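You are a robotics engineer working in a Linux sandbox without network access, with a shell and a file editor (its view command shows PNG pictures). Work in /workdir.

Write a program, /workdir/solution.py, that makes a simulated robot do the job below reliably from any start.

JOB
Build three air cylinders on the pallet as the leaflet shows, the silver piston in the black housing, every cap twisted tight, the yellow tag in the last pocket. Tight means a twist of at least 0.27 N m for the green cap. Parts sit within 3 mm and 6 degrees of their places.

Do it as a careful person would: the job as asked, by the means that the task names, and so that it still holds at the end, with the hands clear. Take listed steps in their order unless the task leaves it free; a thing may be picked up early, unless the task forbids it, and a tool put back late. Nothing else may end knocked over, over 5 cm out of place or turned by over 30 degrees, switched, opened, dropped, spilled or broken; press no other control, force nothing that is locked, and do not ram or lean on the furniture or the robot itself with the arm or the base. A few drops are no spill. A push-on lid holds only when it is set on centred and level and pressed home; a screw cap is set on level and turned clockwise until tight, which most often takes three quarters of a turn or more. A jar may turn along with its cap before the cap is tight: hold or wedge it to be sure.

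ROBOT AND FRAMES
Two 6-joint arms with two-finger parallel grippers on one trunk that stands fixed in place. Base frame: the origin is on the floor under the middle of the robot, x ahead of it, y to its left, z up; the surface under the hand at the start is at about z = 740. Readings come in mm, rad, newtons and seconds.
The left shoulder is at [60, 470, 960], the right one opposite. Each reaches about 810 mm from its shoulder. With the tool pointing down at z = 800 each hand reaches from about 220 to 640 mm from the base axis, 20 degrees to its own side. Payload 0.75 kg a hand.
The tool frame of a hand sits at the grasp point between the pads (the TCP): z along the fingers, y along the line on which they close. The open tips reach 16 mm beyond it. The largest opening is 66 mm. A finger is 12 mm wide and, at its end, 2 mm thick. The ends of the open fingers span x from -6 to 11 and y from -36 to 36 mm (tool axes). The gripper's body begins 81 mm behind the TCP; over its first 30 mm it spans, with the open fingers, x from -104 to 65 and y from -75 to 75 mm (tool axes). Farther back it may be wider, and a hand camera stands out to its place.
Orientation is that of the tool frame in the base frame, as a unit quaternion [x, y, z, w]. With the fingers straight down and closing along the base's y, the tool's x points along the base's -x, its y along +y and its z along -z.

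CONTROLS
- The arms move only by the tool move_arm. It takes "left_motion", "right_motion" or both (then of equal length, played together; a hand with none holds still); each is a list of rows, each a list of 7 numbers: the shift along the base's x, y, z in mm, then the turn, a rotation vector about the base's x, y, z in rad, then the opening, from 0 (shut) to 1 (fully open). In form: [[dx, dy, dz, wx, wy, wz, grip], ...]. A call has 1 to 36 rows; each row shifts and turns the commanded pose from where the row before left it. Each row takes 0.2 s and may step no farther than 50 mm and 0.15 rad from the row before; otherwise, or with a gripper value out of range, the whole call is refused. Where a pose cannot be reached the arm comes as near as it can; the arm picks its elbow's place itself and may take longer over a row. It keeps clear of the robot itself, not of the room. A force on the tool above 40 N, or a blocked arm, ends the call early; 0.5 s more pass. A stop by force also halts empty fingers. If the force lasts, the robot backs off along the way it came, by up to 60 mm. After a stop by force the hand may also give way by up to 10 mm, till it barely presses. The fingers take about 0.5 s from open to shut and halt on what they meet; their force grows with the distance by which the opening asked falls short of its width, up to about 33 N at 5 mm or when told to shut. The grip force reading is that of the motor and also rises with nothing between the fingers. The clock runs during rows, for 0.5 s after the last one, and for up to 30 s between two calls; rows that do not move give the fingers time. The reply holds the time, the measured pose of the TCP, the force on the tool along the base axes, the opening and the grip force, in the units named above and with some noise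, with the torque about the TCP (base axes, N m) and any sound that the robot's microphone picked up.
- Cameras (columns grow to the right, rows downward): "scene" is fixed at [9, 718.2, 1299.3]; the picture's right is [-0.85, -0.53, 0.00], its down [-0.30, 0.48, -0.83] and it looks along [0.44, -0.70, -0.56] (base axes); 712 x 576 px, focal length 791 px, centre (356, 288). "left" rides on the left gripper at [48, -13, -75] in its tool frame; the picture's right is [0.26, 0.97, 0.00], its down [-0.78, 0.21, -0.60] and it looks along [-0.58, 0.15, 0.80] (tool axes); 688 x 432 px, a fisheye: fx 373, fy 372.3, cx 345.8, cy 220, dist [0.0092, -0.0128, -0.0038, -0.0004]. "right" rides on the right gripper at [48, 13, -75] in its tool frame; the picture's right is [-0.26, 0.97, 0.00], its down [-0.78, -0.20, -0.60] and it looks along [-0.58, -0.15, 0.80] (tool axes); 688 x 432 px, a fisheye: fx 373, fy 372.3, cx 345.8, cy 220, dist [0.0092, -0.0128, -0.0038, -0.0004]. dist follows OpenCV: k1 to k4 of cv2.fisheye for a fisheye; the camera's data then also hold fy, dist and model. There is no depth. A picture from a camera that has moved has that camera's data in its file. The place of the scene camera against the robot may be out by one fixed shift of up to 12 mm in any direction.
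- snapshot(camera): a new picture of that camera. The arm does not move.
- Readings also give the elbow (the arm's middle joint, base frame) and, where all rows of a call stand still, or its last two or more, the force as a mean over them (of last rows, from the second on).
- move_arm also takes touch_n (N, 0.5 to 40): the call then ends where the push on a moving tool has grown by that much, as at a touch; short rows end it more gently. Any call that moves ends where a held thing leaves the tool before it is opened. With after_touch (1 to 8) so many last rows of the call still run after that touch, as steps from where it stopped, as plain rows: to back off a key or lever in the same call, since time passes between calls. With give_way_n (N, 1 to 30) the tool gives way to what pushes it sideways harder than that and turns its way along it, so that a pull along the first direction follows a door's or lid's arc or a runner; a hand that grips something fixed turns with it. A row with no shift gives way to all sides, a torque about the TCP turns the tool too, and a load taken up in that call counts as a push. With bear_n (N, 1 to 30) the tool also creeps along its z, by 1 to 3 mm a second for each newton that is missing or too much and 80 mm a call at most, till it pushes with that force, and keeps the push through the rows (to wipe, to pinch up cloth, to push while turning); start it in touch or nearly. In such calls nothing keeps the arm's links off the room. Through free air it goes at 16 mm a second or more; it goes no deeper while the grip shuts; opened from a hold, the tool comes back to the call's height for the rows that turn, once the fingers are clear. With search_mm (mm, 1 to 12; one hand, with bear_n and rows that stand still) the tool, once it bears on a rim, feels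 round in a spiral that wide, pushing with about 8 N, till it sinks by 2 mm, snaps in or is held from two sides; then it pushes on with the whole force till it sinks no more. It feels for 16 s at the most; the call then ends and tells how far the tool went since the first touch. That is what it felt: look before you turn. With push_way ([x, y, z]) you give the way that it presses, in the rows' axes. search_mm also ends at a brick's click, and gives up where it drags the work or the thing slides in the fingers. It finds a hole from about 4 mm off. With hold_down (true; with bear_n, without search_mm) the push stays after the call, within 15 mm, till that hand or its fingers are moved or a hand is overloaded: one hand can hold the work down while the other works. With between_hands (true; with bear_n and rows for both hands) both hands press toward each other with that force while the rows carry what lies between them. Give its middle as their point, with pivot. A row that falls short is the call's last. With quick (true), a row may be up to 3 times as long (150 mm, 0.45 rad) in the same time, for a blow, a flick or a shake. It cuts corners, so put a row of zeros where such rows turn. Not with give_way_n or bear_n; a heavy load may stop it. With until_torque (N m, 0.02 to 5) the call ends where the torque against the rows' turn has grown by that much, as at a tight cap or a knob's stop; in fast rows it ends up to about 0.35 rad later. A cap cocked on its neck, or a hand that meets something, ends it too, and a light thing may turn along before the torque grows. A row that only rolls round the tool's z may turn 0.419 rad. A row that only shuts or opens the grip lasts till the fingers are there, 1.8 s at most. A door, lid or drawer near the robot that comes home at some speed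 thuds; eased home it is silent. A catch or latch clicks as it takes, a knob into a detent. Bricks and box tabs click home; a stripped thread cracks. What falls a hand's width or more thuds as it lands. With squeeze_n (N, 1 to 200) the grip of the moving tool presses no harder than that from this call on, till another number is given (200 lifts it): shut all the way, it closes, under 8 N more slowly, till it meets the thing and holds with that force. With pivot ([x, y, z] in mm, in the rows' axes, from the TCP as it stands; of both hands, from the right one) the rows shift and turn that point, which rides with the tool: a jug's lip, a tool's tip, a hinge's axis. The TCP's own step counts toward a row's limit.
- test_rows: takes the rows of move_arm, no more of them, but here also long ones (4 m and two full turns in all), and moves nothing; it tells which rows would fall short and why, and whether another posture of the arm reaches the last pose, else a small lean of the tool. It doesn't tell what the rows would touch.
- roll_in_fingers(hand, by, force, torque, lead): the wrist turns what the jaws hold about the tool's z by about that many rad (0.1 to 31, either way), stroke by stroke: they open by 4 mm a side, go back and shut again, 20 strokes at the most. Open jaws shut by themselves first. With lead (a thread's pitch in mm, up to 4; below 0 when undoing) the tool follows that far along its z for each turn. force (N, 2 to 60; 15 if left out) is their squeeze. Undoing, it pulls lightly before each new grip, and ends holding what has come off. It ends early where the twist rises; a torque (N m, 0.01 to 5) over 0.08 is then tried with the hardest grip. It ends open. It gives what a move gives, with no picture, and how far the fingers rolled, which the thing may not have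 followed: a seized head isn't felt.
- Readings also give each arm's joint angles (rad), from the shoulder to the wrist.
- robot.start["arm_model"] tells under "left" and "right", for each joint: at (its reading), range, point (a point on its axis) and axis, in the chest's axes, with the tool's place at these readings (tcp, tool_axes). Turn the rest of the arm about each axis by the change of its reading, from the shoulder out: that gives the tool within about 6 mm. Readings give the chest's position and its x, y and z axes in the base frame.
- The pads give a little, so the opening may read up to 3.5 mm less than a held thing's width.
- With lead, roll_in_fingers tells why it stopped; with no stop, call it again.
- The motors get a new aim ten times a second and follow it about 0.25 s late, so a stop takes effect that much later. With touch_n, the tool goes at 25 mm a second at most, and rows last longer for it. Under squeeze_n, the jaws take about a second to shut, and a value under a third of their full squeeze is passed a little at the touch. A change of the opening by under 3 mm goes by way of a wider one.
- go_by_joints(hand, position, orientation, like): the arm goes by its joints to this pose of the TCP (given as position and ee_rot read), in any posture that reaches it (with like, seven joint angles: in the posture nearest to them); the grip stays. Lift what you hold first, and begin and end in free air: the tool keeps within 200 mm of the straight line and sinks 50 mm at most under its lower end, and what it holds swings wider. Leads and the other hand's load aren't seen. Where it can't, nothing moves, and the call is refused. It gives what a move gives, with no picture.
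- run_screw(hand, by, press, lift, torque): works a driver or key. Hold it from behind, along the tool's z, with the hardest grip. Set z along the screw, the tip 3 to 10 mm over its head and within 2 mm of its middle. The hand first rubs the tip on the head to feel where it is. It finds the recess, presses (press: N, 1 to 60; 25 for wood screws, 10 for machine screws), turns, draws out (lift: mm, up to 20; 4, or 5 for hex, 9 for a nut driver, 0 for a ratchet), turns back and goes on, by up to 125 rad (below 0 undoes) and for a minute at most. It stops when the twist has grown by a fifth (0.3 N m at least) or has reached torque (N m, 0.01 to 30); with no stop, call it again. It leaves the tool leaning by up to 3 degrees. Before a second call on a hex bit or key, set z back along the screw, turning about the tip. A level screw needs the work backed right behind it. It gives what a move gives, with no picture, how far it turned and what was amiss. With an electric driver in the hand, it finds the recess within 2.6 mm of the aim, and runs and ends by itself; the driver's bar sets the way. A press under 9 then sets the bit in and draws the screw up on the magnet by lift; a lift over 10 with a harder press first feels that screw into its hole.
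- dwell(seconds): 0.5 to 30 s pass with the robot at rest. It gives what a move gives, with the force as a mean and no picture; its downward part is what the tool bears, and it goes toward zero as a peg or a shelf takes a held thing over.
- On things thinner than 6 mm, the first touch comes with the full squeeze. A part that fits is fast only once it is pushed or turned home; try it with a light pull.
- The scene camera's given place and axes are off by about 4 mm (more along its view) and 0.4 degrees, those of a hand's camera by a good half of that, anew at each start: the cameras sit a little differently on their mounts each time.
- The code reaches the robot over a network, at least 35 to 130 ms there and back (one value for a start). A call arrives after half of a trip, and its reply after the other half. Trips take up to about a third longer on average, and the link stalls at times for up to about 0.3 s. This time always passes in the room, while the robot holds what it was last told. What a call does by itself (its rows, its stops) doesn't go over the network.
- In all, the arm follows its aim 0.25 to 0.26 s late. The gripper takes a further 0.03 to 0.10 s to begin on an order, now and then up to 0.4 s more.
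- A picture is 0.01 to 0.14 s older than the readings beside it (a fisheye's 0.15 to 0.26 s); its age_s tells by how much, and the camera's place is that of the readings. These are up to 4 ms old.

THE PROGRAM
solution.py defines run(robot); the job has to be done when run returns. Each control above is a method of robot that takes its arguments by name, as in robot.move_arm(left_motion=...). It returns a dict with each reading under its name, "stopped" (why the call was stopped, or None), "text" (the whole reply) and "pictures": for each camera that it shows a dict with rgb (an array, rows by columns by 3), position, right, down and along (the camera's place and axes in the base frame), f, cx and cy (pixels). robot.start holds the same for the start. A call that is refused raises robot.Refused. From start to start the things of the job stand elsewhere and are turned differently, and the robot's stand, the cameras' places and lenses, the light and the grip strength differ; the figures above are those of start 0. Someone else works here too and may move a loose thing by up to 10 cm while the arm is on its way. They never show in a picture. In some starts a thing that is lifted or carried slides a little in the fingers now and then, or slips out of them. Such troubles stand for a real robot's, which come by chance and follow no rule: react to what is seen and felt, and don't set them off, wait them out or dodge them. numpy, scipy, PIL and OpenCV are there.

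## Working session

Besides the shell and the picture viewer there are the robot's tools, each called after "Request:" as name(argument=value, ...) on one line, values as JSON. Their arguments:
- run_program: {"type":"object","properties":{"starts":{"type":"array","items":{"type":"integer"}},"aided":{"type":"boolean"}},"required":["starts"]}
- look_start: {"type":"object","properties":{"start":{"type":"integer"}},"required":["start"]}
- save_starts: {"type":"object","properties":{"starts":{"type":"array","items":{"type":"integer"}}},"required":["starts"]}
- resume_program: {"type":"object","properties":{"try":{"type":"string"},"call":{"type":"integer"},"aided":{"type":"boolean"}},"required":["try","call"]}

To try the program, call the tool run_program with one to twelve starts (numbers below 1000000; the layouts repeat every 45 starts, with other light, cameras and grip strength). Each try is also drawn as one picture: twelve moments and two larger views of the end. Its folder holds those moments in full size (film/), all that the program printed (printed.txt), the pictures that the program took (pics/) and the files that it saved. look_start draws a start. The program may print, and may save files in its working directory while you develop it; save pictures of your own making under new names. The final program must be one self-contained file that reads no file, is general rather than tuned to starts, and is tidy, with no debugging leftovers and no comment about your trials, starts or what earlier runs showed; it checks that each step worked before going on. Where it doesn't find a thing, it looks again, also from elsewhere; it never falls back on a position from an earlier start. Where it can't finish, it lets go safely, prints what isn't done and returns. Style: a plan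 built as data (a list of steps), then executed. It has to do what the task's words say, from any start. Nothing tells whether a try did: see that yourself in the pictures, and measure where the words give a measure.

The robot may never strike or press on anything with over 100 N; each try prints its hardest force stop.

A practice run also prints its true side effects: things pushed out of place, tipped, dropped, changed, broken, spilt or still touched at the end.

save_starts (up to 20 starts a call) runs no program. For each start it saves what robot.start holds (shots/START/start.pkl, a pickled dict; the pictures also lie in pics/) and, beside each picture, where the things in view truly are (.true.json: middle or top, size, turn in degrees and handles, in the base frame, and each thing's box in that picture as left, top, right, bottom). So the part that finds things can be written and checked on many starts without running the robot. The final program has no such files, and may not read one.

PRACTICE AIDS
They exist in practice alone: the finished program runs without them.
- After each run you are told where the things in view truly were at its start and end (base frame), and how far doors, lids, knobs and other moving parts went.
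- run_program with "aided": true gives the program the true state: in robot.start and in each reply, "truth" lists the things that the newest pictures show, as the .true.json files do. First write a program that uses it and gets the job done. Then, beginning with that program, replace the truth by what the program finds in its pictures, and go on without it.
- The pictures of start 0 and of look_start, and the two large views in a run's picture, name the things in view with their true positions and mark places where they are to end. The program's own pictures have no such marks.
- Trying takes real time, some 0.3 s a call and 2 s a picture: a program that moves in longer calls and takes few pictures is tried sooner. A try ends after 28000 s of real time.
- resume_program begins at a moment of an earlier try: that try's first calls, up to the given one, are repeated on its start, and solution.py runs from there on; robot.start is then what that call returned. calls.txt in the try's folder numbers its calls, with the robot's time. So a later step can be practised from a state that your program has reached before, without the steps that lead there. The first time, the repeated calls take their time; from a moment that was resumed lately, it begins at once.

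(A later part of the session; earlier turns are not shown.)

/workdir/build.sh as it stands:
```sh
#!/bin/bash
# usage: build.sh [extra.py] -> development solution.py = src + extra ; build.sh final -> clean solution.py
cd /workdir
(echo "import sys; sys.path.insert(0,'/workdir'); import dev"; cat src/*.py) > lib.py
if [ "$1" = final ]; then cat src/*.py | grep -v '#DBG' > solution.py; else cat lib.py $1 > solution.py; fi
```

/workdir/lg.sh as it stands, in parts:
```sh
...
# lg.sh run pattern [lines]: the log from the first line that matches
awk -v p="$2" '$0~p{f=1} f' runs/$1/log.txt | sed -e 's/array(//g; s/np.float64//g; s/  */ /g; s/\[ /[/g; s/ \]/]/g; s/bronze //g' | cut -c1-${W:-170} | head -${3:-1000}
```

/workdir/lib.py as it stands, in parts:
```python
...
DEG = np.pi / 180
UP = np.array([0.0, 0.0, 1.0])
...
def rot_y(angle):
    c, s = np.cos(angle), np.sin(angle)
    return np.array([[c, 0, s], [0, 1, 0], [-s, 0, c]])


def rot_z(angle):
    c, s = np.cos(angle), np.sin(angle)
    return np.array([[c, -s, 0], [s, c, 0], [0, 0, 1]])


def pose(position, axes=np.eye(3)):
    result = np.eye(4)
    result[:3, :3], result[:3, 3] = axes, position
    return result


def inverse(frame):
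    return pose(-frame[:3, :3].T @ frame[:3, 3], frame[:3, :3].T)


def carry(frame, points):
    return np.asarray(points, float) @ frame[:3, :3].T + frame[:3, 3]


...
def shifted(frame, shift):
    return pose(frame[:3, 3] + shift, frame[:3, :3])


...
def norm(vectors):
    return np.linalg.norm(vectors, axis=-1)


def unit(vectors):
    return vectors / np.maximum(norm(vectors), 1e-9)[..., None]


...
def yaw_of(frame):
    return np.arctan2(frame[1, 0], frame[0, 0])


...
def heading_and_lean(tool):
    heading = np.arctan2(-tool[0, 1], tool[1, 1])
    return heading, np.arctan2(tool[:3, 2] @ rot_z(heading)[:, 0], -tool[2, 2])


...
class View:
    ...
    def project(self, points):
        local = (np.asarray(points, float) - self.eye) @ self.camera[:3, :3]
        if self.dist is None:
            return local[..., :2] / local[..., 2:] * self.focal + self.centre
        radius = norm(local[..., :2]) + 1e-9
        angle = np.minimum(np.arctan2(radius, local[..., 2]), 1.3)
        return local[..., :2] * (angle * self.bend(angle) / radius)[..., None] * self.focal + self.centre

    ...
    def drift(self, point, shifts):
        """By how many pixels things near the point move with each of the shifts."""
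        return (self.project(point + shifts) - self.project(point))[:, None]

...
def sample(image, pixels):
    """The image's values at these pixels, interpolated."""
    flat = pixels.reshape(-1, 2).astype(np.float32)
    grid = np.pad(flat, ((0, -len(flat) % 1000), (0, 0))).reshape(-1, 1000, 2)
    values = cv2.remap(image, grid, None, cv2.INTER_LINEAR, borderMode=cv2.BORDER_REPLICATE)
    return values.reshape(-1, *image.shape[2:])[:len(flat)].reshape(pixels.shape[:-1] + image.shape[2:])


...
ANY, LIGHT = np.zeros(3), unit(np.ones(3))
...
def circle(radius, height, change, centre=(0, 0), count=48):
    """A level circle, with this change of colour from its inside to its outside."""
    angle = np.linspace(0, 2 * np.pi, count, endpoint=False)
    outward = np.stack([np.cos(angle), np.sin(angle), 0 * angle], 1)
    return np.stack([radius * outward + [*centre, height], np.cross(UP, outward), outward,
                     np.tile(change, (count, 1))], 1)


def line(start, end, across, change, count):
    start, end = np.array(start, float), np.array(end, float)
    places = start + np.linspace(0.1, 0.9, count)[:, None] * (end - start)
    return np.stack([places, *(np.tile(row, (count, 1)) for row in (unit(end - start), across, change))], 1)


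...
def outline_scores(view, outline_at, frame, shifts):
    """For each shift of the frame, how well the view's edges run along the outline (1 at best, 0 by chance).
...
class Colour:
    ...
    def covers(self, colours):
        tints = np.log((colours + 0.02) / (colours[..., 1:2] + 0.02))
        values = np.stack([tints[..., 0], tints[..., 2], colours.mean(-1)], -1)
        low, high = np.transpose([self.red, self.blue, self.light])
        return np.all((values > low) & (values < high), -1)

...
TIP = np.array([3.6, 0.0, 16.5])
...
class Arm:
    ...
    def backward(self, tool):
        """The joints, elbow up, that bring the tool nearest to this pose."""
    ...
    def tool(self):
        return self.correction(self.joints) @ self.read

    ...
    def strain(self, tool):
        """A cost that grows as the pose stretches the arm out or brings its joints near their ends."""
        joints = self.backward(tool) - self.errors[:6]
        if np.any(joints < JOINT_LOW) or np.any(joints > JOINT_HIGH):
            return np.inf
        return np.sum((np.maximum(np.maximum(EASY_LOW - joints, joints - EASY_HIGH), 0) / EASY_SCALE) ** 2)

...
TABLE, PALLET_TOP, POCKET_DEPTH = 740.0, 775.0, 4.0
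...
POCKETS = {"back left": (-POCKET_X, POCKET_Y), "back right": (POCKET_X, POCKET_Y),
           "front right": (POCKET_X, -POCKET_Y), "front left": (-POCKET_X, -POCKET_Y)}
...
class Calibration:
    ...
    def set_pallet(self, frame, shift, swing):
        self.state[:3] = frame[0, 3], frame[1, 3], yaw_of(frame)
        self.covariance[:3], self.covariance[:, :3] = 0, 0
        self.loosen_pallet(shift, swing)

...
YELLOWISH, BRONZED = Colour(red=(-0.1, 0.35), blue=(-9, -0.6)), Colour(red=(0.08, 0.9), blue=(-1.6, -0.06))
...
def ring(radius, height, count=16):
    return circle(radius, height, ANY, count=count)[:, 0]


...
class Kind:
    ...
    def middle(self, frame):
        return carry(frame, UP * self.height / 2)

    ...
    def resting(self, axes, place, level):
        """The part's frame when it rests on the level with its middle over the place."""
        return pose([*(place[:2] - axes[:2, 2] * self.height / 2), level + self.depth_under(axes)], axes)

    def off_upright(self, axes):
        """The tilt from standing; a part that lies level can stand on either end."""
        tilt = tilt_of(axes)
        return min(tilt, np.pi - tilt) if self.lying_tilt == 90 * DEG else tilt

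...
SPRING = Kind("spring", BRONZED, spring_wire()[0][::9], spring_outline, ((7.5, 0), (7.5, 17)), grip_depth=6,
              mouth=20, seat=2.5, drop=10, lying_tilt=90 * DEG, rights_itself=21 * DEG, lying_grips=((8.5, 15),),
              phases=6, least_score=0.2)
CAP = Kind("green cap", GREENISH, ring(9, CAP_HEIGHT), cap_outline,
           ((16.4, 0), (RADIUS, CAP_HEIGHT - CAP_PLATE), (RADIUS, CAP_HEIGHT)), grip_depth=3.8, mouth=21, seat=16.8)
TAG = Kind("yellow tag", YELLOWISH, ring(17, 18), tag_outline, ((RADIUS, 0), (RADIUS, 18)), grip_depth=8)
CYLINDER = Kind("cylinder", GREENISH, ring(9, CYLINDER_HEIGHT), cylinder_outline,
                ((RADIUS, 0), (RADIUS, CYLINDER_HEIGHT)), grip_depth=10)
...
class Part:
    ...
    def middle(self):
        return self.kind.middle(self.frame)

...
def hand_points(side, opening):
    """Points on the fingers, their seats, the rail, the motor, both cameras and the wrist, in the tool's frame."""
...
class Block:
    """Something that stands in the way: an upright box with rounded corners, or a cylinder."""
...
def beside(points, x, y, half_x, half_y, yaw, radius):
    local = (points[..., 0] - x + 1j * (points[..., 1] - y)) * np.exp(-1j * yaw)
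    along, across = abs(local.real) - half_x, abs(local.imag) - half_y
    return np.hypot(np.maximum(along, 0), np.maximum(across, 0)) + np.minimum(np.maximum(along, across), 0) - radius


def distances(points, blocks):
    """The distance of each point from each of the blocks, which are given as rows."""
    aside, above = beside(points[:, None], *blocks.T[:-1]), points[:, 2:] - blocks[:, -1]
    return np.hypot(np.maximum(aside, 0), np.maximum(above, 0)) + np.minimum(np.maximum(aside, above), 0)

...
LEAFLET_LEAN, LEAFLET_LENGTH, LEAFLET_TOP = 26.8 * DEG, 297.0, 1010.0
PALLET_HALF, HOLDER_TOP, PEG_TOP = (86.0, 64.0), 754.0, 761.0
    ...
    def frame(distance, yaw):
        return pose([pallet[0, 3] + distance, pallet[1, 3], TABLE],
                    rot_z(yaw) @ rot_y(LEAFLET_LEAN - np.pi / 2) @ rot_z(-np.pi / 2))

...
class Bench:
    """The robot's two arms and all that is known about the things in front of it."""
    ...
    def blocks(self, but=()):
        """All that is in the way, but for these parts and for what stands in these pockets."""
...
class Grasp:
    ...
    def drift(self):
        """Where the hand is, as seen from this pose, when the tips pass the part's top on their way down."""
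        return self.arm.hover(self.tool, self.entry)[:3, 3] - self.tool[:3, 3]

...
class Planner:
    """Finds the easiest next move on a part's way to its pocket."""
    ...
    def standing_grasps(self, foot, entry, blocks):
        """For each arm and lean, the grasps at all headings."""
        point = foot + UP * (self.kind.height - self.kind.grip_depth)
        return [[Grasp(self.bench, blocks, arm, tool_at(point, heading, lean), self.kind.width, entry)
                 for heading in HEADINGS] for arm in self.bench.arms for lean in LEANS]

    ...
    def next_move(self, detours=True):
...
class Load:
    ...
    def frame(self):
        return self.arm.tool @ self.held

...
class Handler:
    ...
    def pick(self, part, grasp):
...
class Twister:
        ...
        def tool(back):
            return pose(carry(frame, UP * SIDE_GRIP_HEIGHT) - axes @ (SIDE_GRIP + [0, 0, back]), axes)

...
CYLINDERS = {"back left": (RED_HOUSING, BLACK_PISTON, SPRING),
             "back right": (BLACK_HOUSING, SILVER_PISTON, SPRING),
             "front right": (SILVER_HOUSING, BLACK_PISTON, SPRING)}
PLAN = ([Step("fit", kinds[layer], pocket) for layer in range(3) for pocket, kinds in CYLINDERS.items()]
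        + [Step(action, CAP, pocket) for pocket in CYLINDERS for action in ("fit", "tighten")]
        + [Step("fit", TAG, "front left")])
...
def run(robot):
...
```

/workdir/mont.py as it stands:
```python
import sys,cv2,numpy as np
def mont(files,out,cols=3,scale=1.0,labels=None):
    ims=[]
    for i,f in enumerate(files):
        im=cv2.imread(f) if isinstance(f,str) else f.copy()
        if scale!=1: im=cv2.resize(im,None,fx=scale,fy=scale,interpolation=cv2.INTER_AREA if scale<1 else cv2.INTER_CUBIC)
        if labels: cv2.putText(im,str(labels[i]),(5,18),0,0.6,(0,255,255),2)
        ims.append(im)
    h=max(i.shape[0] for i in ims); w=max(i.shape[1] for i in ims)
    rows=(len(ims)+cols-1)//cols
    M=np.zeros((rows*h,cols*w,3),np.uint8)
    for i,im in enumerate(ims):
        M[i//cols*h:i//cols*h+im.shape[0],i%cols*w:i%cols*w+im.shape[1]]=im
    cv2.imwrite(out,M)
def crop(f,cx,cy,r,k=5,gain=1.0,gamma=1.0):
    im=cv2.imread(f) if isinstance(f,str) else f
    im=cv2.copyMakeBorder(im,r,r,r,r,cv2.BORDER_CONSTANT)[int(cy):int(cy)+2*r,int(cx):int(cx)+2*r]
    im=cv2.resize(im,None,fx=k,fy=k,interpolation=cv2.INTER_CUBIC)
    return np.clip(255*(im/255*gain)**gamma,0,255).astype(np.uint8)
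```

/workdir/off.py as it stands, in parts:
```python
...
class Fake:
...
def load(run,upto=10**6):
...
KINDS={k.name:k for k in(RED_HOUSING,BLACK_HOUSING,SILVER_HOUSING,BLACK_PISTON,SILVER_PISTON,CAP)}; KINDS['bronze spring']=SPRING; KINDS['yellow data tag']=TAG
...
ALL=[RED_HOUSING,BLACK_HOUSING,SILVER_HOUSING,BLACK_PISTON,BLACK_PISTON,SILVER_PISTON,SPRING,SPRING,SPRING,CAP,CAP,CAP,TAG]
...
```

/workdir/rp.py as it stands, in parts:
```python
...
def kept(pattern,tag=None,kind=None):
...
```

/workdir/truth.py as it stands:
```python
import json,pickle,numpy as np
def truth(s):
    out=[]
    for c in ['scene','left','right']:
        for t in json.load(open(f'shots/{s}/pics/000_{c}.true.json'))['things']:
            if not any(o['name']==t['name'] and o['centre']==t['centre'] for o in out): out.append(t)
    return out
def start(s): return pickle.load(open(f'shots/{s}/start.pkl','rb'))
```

```bash
cd /workdir && ./build.sh && cat > t5.py <<'E'
from off import *
from truth import truth,start
import time,sys
dev.log=lambda *a:0
def hl(t): return '%d/%d'%tuple(np.round(np.array(heading_and_lean(t))/DEG))
def true_bench(s):
    T=truth(s); b=Bench(Fake(start(s)),ALL); p=[t for t in T if 'pallet' in t['name']][0]
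    b.calibration.set_pallet(pose(p['centre'],rot_z(p['yaw']*DEG)),1,.01)
    for t in T:
        c=np.array(t['centre'])
        if 'holder' in t['name']: b.holders.append(Block(c[:2],HOLDER_TOP,half=np.array(t['size'][:2])/2+1,yaw=t['yaw']*DEG))
        if t['name'] in KINDS:
            k=KINDS[t['name']]; lev=761 if k is CAP else 754 if c[2]>757 else 740
            ax=rot_z((t['yaw']+20*(k is CAP))*DEG) if t['tilt']<45 else rot_z(t['yaw']*DEG)@rot_y(k.lying_tilt)
            b.loose.append(Part(k,k.resting(ax,c,lev),lev))
    f='v/bench_028_start%d.pkl'%s
    if os.path.exists(f): b.leaflet,b.holders,b.cloth=pickle.load(open(f,'rb'))
    else:
        x=max([p['centre'][0]+165]+[q.middle[0]+q.kind.radius+25 for q in b.loose]+[h.centre[0]+max(h.half)*abs(np.sin(h.yaw))+10 for h in b.holders])
        b.leaflet=pose([x,p['centre'][1],TABLE],rot_y(LEAFLET_LEAN-np.pi/2)@rot_z(-np.pi/2))
    b.area = ConvexHull([part.middle[:2] for part in b.loose]+ list(carry(b.pallet, ring(100, 0))[:, :2])).equations
    b.ledges={p:0.3 for p in POCKETS}
    return b
if __name__=='__main__':
  for s in eval(sys.argv[1]):
    b=true_bench(s); t0=time.time(); out=[]; n=0
    for step in PLAN:
        kind,pocket=step.kind,step.pocket
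        if step.action!='fit':
            inside,b.filled[pocket]=b.filled[pocket],[]
            m=Planner(b,Part(CYLINDER,pose(b.pocket(pocket)-4*UP),771),pocket).next_move(); b.filled[pocket]=inside
            if m.cost>6: out.append('cyl %.0f'%m.cost)
            continue
        pl=min((Planner(b,p,pocket) for p in b.loose if p.kind is kind),key=lambda p:p.next_move(False).cost); p=pl.part
        for leg in range(4):
            m=pl.next_move()
            if m.cost==np.inf: out.append('%s%s NONE %s'%(kind.name,'' if p.upright else '(L)',p.middle.round())); break
            n+=m.spot is not None
            if m.pick.cost+m.put.cost>10: out.append('%s%s %.0f+%.0f %s %s>%s%s'%(kind.name,'' if p.upright else '(L)',m.pick.cost,m.put.cost,m.pick.arm.name[0],hl(m.pick.tool),hl(m.put.tool),'' if m.spot is None else '*'))
            if m.spot is None: break
            fr=m.put.tool@inverse(m.pick.tool)@p.frame
            p.frame=kind.resting(rot_z(yaw_of(fr)),m.spot,TABLE) if kind.off_upright(fr)<45*DEG else fr; p.level=TABLE; pl=Planner(b,p,pocket)
        b.loose.remove(p); b.filled[pocket].append(kind)
    print(s,'%.0fs relays %d'%(time.time()-t0,n),'; '.join(out),flush=True)
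E
export OMP_NUM_THREADS=1; (python t5.py "range(0,45,2)" > v/o0.txt 2>&1 &  python t5.py "range(1,45,2)" > v/o1.txt 2>&1; wait); sort -n v/o0.txt v/o1.txt
```

```text
0 8s relays 1 
1 10s relays 2 spring(L) NONE [ 494. -205.  748.]
2 4s relays 0 
3 4s relays 0 
4 8s relays 2 
5 8s relays 1 spring(L) NONE [393. -85. 748.]
6 6s relays 0 
7 7s relays 0 
8 5s relays 0 
9 8s relays 1 
10 11s relays 1 
11 6s relays 0 
12 6s relays 0 
13 10s relays 0 spring NONE [553. -33. 748.]
14 6s relays 0 
15 7s relays 1 
16 8s relays 1 
17 7s relays 0 
18 8s relays 0 
19 9s relays 2 
20 5s relays 1 black piston(L) 12+2 r 49/50>-60/-40*
21 7s relays 0 
22 5s relays 0 
23 6s relays 0 
24 6s relays 0 silver piston 10+1 l -30/30>-45/30
25 10s relays 3 
26 5s relays 1 black housing NONE [614.  -3. 752.]
27 8s relays 0 spring NONE [591.  43. 748.]
28 5s relays 0 
29 9s relays 2 spring 12+3 r 0/40>30/40; spring(L) 7+4 r 34/30>-90/-40*
30 6s relays 1 
31 6s relays 0 
32 6s relays 0 
33 5s relays 0 
34 6s relays 1 
35 8s relays 2 spring(L) 58+0 l 173/-10>-120/-10*
36 6s relays 0 
37 8s relays 0 spring 9+2 l -75/40>0/40
38 5s relays 1 black piston(L) 8+3 r -173/-40>0/50*; cyl 6
39 6s relays 0 
40 4s relays 0 
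41 5s relays 0 
42 11s relays 1 
43 5s relays 0 silver piston(L) NONE [463. -86. 746.]; spring(L) NONE [ 425. -176.  748.]
44 8s relays 0 black piston(L) NONE [ 463. -155.  747.]
```

```bash
cd /workdir && cat > t6.py <<'E'
from t5 import *
import matplotlib
E
python t6.py 2>&1 | tail -1; cat > t6.py <<'E'
from t5 import *
def plot(b,mark):
    im=np.full((560,820,3),255,np.uint8); f=lambda p:(int(410-p[1]),int(720-p[0]))
    g=np.stack(np.meshgrid(720-np.arange(560.),410-np.arange(820.),indexing='ij'),-1)
    for r in b.blocks():
        im[beside(g,*r[:-1])<0]=np.clip(220-(r[-1]-740)*2.5,0,255)
    for p in b.loose:
        cv2.circle(im,f(p.middle),int(p.kind.radius),(0,0,255) if p.upright else (255,0,0),1); cv2.putText(im,''.join(w[0] for w in p.kind.name.split()),f(p.middle+[0,-p.kind.radius,0]),0,0.4,(0,120,0))
        if not p.upright: cv2.line(im,f(p.frame[:3,3]),f(carry(p.frame,UP*25)),(255,0,0),2)
    cv2.line(im,f(carry(b.leaflet,[-300,0,0])),f(carry(b.leaflet,[300,0,0])),(0,0,0),2); cv2.circle(im,f(mark),30,(0,160,255),2)
    return im[40:540,100:760]
if __name__=='__main__':
    C=[(1,[494,-205]),(5,[393,-85]),(13,[553,-33]),(26,[614,-3]),(27,[591,43]),(35,[0,0]),(43,[463,-86]),(44,[463,-155]),(6,[386,-205])]
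    mont([plot(true_bench(s),m) for s,m in C],'v/a.png',3,0.8,[c[0] for c in C])
E
python t6.py
```

```text
ModuleNotFoundError: No module named 'matplotlib'
```

View /workdir/v/a.png

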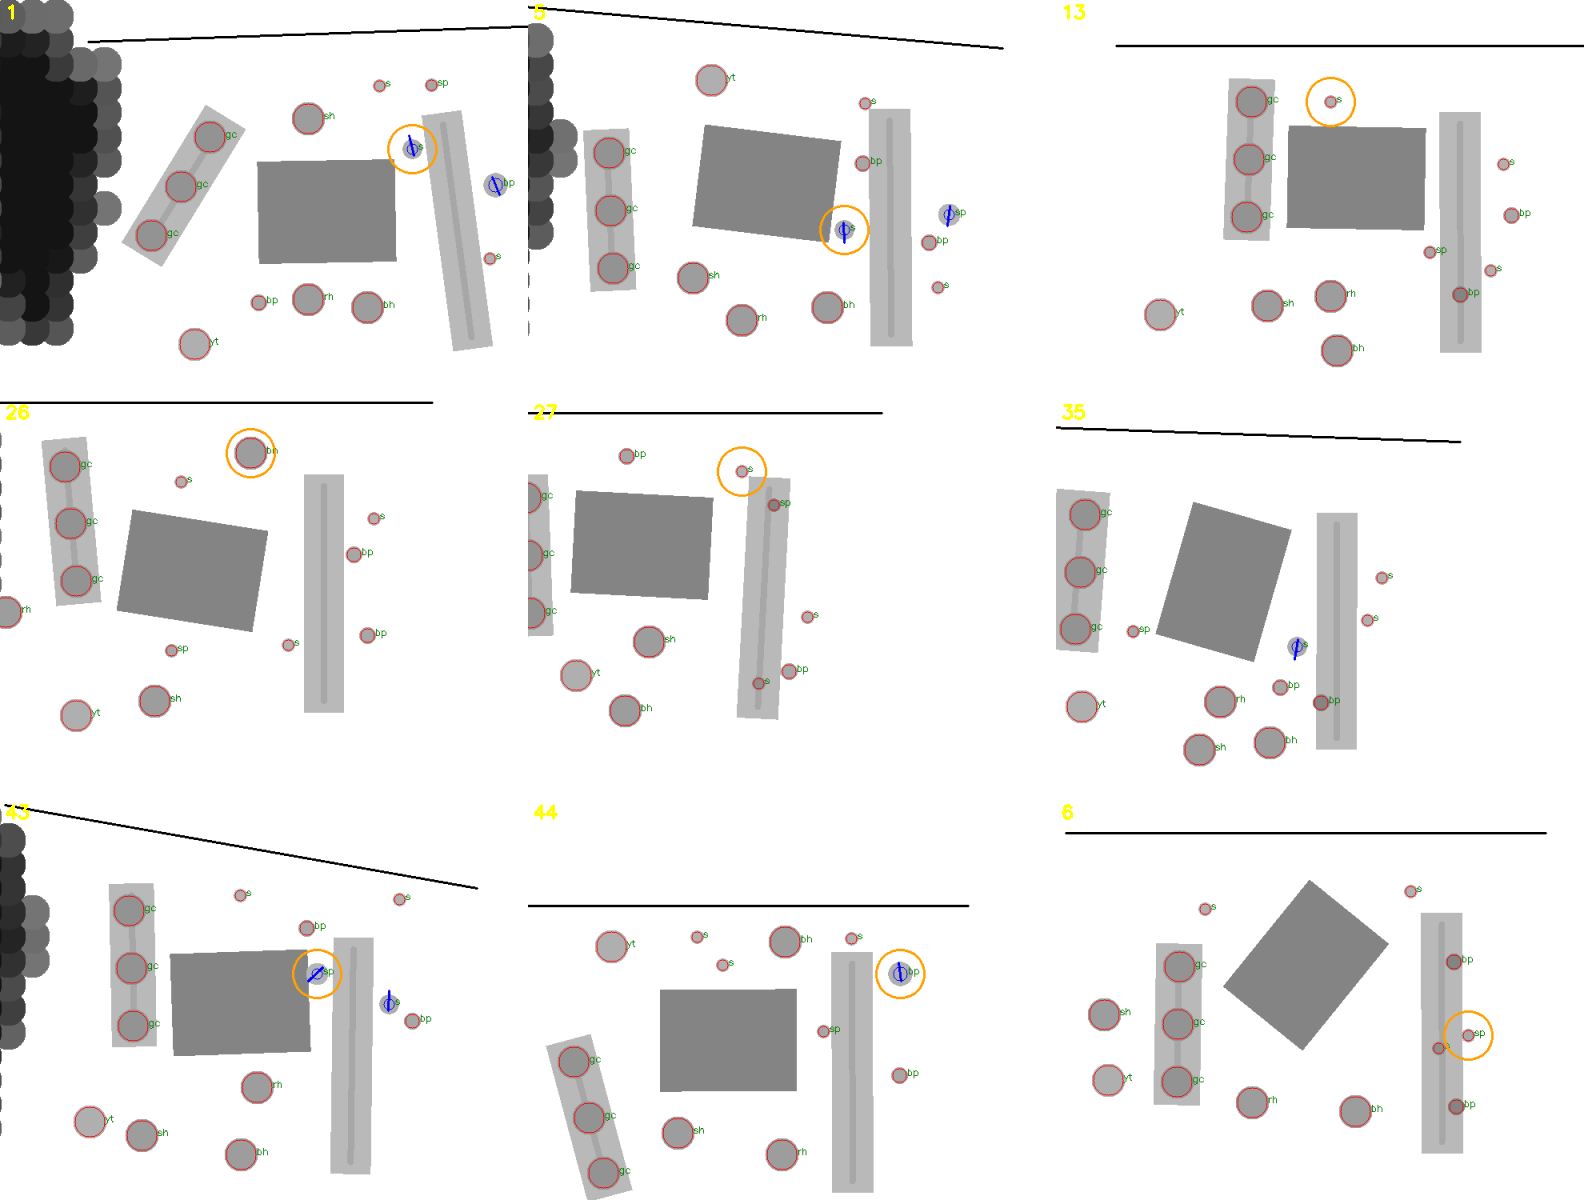

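```bash
cd /workdir && cat > t7.py <<'E'
from t5 import *
def why(b,g):
    out=[]
    for tool in([g.tool,shifted(g.tool,g.drift)]):
        local=hand_points(g.arm.side,round(g.opening)); P=carry(tool,local); al=np.minimum(0.05*(TIP[2]-local[:,2]),5)
        D=np.c_[distances(P,g.blocks),np.maximum((P-b.leaflet[:3,3])@b.leaflet[:3,2],P[:,2]-LEAFLET_TOP)-4]-al[:,None]
        i,j=np.unravel_index(D.argmin(),D.shape); out.append((round(D.min(),1),local[i].round().tolist(),'leaf' if j==len(g.blocks) else g.blocks[j][[0,1,6]].round().tolist()))
    return min(out)
for s,at,fill in[(13,[553,-33],1),(26,[614,-3],0),(27,[591,43],1),(29,[0,0],1)][:3]:
    b=true_bench(s); p=min(b.loose,key=lambda p:norm(p.middle[:2]-at))
    if fill:
        b.loose=[q for q in b.loose if q.kind in(SPRING,CAP,TAG)]
        for k,ks in CYLINDERS.items(): b.filled[k]=list(ks[:2])
    lib.LEANS=np.arange(-20,71,10)*DEG
    pl=Planner(b,p,'back left'); print(s,p.kind.name)
    for row in pl.standing_grasps(p.frame[:3,3],p.kind.grip_depth,pl.blocks):
        G=[g for g in row if g.arm.strain(g.tool)<200]
        if G:
            for g in sorted(G,key=lambda g:g.arm.strain(g.tool)+20*max(2-why(b,g)[0],0))[:1]: print('  ',g.arm.name,hl(g.tool),'strain %.0f'%g.arm.strain(g.tool),g.arm.backward(g.tool),'open %.0f'%g.opening,why(b,g))
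E
python t7.py | sed 's/np.float64//g; s/  */ /g'
```

```text
Traceback (most recent call last):
  File "/workdir/t7.py", line 14, in <module>
    lib.LEANS=np.arange(-20,71,10)*DEG
    ^^^
NameError: name 'lib' is not defined
```

```bash
cd /workdir && sed -i 's/^from t5 import \*/from t5 import *; import lib/' t7.py && python t7.py | sed 's/np.float64//g; s/  */ /g'
```

```text
13 spring
 right -150/-20 strain 7 [ 0.75 1.13 0.72 -0.09 0.96 -2.87] open 25 ((-2.8), [-18.0, -34.0, -31.0], [494.0, -6.0, 796.0])
 right 45/20 strain 6 [ 0.72 1.16 0.65 0.03 0.99 -0.08] open 24 ((-1.1), [15.0, 40.0, -33.0], [494.0, -6.0, 796.0])
 right 60/30 strain 0 [ 0.67 1.03 0.95 0.3 0.69 -0.56] open 25 ((-3.5), [15.0, 27.0, -13.0], [458.0, -65.0, 775.0])
 right 90/40 strain 3 [ 0.55 1.15 0.78 0.74 0.94 -1.39] open 27 ((-2.4), [16.0, 32.0, -20.0], [458.0, -65.0, 775.0])
 right 90/50 strain 1 [ 0.51 1.14 0.9 1.03 0.9 -1.66] open 27 ((-6.5), [20.0, 38.0, -29.0], [458.0, -65.0, 775.0])
 right 90/60 strain 1 [ 0.47 1.17 0.96 1.3 0.93 -1.9 ] open 27 ((-16.2), [23.0, 60.0, -78.0], [492.0, -125.0, 796.0])
 right 75/70 strain 0 [ 0.5 1.09 1.28 1.89 0.8 -2.36] open 27 ((-23.6), [53.0, 24.0, -81.0], [458.0, -65.0, 775.0])
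 left -30/40 strain 3 [ 0.86 1.14 0.81 -0.41 0.56 0.61] open 25 ((-7.6), [22.0, -12.0, -50.0], [494.0, -6.0, 796.0])
 left -75/50 strain 2 [ 0.66 1.16 0.86 0.97 0.6 -1.34] open 26 ((-12.8), [15.0, -41.0, -33.0], [494.0, -6.0, 796.0])
 left -75/60 strain 1 [ 0.63 1.16 0.98 1.46 0.58 -1.82] open 26 ((-14.3), [20.0, -37.0, -29.0], [458.0, -65.0, 775.0])
 left -60/70 strain 4 [ 0.7 1.11 1.22 2.42 0.51 -2.61] open 25 ((-27.9), [65.0, -2.0, -84.0], [481.0, 69.0, 754.0])
26 black housing
 right 30/50 strain 8 [ 0.75 1.14 0.89 -0.61 0.31 0.73] open 50 ((2.0), [53.0, 24.0, -73.0], [467.0, 70.0, 775.0])
 right 30/60 strain 11 [ 0.76 1.12 1.04 -1.85 0.21 1.97] open 50 ((-2.6), [25.0, 55.0, -58.0], [467.0, 70.0, 775.0])
 right 30/70 strain 7 [ 0.77 1.15 1.12 -2.53 0.41 2.66] open 50 ((-13.0), [28.0, 45.0, -78.0], [467.0, 70.0, 775.0])
 left -60/50 strain 6 [ 0.61 1.2 0.75 0.77 0.48 -1. ] open 51 ((-3.2), [65.0, -24.0, -84.0], [467.0, 70.0, 775.0])
 left -60/60 strain 5 [ 0.6 1.18 0.92 1.47 0.39 -1.7 ] open 51 ((-10.6), [65.0, -24.0, -96.0], [467.0, 70.0, 775.0])
 left -60/70 strain 3 [ 0.58 1.2 1. 2.05 0.5 -2.28] open 51 ((-10.2), [33.0, -30.0, -101.0], [467.0, 70.0, 775.0])
27 spring
 right 45/50 strain 11 [ 0.76 1.2 0.77 0.06 0.3 -0.07] open 24 ((4.6), [12.0, -12.0, -2.0], [433.0, 16.0, 754.0])
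 right 60/60 strain 8 [ 0.68 1.21 0.87 1.42 0.32 -1.61] open 25 ((0.2), [17.0, 12.0, -25.0], [433.0, 16.0, 761.0])
 left -60/30 strain 5 [ 0.61 1.16 0.69 0.29 0.83 -0.58] open 25 ((-0.9), [65.0, -24.0, -73.0], [531.0, 107.0, 796.0])
 left -30/40 strain 4 [ 0.71 1.02 1.05 -0.32 0.4 0.44] open 25 ((-2.3), [9.0, -15.0, 17.0], [433.0, 16.0, 754.0])
 left 0/50 strain 1 [ 0.86 1.14 0.9 -1.03 0.74 1.53] open 27 ((-5.1), [23.0, 44.0, -36.0], [499.0, 168.0, 775.0])
 left 0/60 strain 1 [ 0.89 1.15 0.99 -1.39 0.75 1.87] open 27 ((-12.9), [65.0, -24.0, -73.0], [433.0, 16.0, 754.0])
 left -15/70 strain 1 [ 0.84 1.09 1.27 -2.13 0.65 2.46] open 26 ((-20.5), [24.0, 43.0, -51.0], [499.0, 168.0, 775.0])
```

```bash
cd /workdir && grep -l "search_mm" exp*.py old/* runs/*/solution.py 2>/dev/null | head; grep -h "search_mm" runs/*/solution.py | sort -u | cut -c1-260 | head; for r in $(grep -l "search_mm" runs/*/solution.py | head -4); do d=$(dirname $r); grep -iE -B1 -A3 "felt|spiral|search" $d/log.txt | cut -c1-420 | head -12; done
```

```text
exp.py
runs/030_start11/solution.py
runs/031_start11/solution.py
    r=robot.move_arm(**{a.name+'_motion':[[0,0,0,0,0,0,0]]*3},bear_n=3,search_mm=5,push_way=[0,0,-1]); a.take_reading(r); st('search'); dev.log(r['text'])
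eased [-0.85  0.61  0.3 ] [-1.6 -1.7  3.1] 6.3 224.4 None
search [ -0.67  -2.84 -18.6 ] [ 8.5 11.2  0. ] 6.3 233.6 stopped in row 3 (right hand): it sank and bears again, or is held from two sides; the commanded pose is now the measured one
time: 233.6
left_position: [271.9, 401.1, 1001.2]
left_ee_rot: [0.132, 0.991, 0.003, 0.013]grep: runs/030_start11/log.txt: No such file or directory
```

```bash
cd /workdir && cat > t4.py <<'E'
from rp import *
ims=[]
def rod_end(eye,shine): return circle(3.6,21,shine,count=24)
for v in kept('03[23]*',['check']):
    o=v.k['outer']
    if 'housing' not in o: continue
    f=v.k['frame']; inner=f@pose([0,0,3]); t=np.arange(-2.5,2.6,0.35); sh=np.array([(x,y,0) for x in t for y in t])
    shine={'red housing':unit(np.array([1.,0.2,0.2])),'black housing':-LIGHT,'silver housing':LIGHT}[o]
    sc,_=outline_scores(v,lambda e:rod_end(e,shine),inner,sh)
    ring_=carry(f,ring(6.75,23,24)); px=v.project(ring_)+v.drift(f[:3,3],sh); cov=BRONZED.covers(sample(v.colour,px)).mean(1)
    print(v.run[:3],v.n,v.k['kind'],o,'rod %.2f'%sc.max(),sh[sc.argmax()][:2],'bronze %.2f'%cov.max(),'%.2f'%unit(v.eye-f[:3,3])[2])
    if 'housing' not in v.k['kind']: ims.append(crop(v.rgb[...,::-1].copy(),*v.project(carry(f,UP*23)).astype(int),55,3,1.2,0.6))
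mont(ims[:15],'v/a.png',5)
E
python t4.py
```

```text
032 56 red housing red housing rod 0.53 [0.65 1.7 ] bronze 0.00 0.96
032 79 black housing black housing rod 0.15 [ 2.05 -2.5 ] bronze 0.00 0.98
032 102 silver housing silver housing rod 0.51 [ 1.7 -1.1] bronze 0.00 0.95
032 132 black piston red housing rod 0.56 [ 2.4  -1.45] bronze 0.00 0.76
032 158 silver piston black housing rod 0.97 [-0.4  0.3] bronze 0.00 0.91
032 186 black piston silver housing rod 0.43 [-1.1  1. ] bronze 0.00 0.84
032 54 red housing red housing rod 0.40 [-1.1 -2.5] bronze 0.00 0.95
032 104 black housing black housing rod -0.09 [2.05 0.65] bronze 0.00 0.82
032 131 silver housing silver housing rod 0.43 [-2.5 -2.5] bronze 0.00 0.71
032 152 black piston red housing rod 0.36 [2.4 0.3] bronze 0.04 0.96
032 188 silver piston black housing rod 0.98 [-0.75  0.65] bronze 0.00 0.79
032 213 black piston silver housing rod 0.35 [ 2.4 -2.5] bronze 0.00 0.99
032 311 spring red housing rod 0.55 [1.  2.4] bronze 1.00 0.96
032 338 spring black housing rod 0.99 [-0.75 -0.05] bronze 1.00 0.76
032 53 red housing red housing rod 0.38 [-0.4  2.4] bronze 0.00 0.90
032 78 black housing black housing rod 0.36 [-2.5  -2.15] bronze 0.00 0.90
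032 100 silver housing silver housing rod 0.51 [-2.5  2.4] bronze 0.00 0.99
032 122 black piston red housing rod 0.55 [1.35 2.05] bronze 0.08 0.91
033 55 red housing red housing rod 0.41 [-1.1 -2.5] bronze 0.00 0.95
033 100 black housing black housing rod -0.18 [ 2.4  -1.45] bronze 0.00 0.82
033 132 silver housing silver housing rod 0.50 [-1.1  -2.15] bronze 0.00 0.72
033 153 black piston red housing rod 0.34 [-2.5  -0.05] bronze 0.04 0.96
033 175 silver piston black housing rod 0.97 [-0.4   0.65] bronze 0.00 0.77
033 210 black piston silver housing rod 0.39 [-1.1 -1.8] bronze 0.00 0.99
033 232 spring red housing rod 0.72 [-1.1   0.65] bronze 1.00 0.96
033 266 spring black housing rod 0.98 [-0.05  0.3 ] bronze 1.00 0.75
033 288 spring silver housing rod 0.43 [2.4 1.7] bronze 1.00 1.00
```

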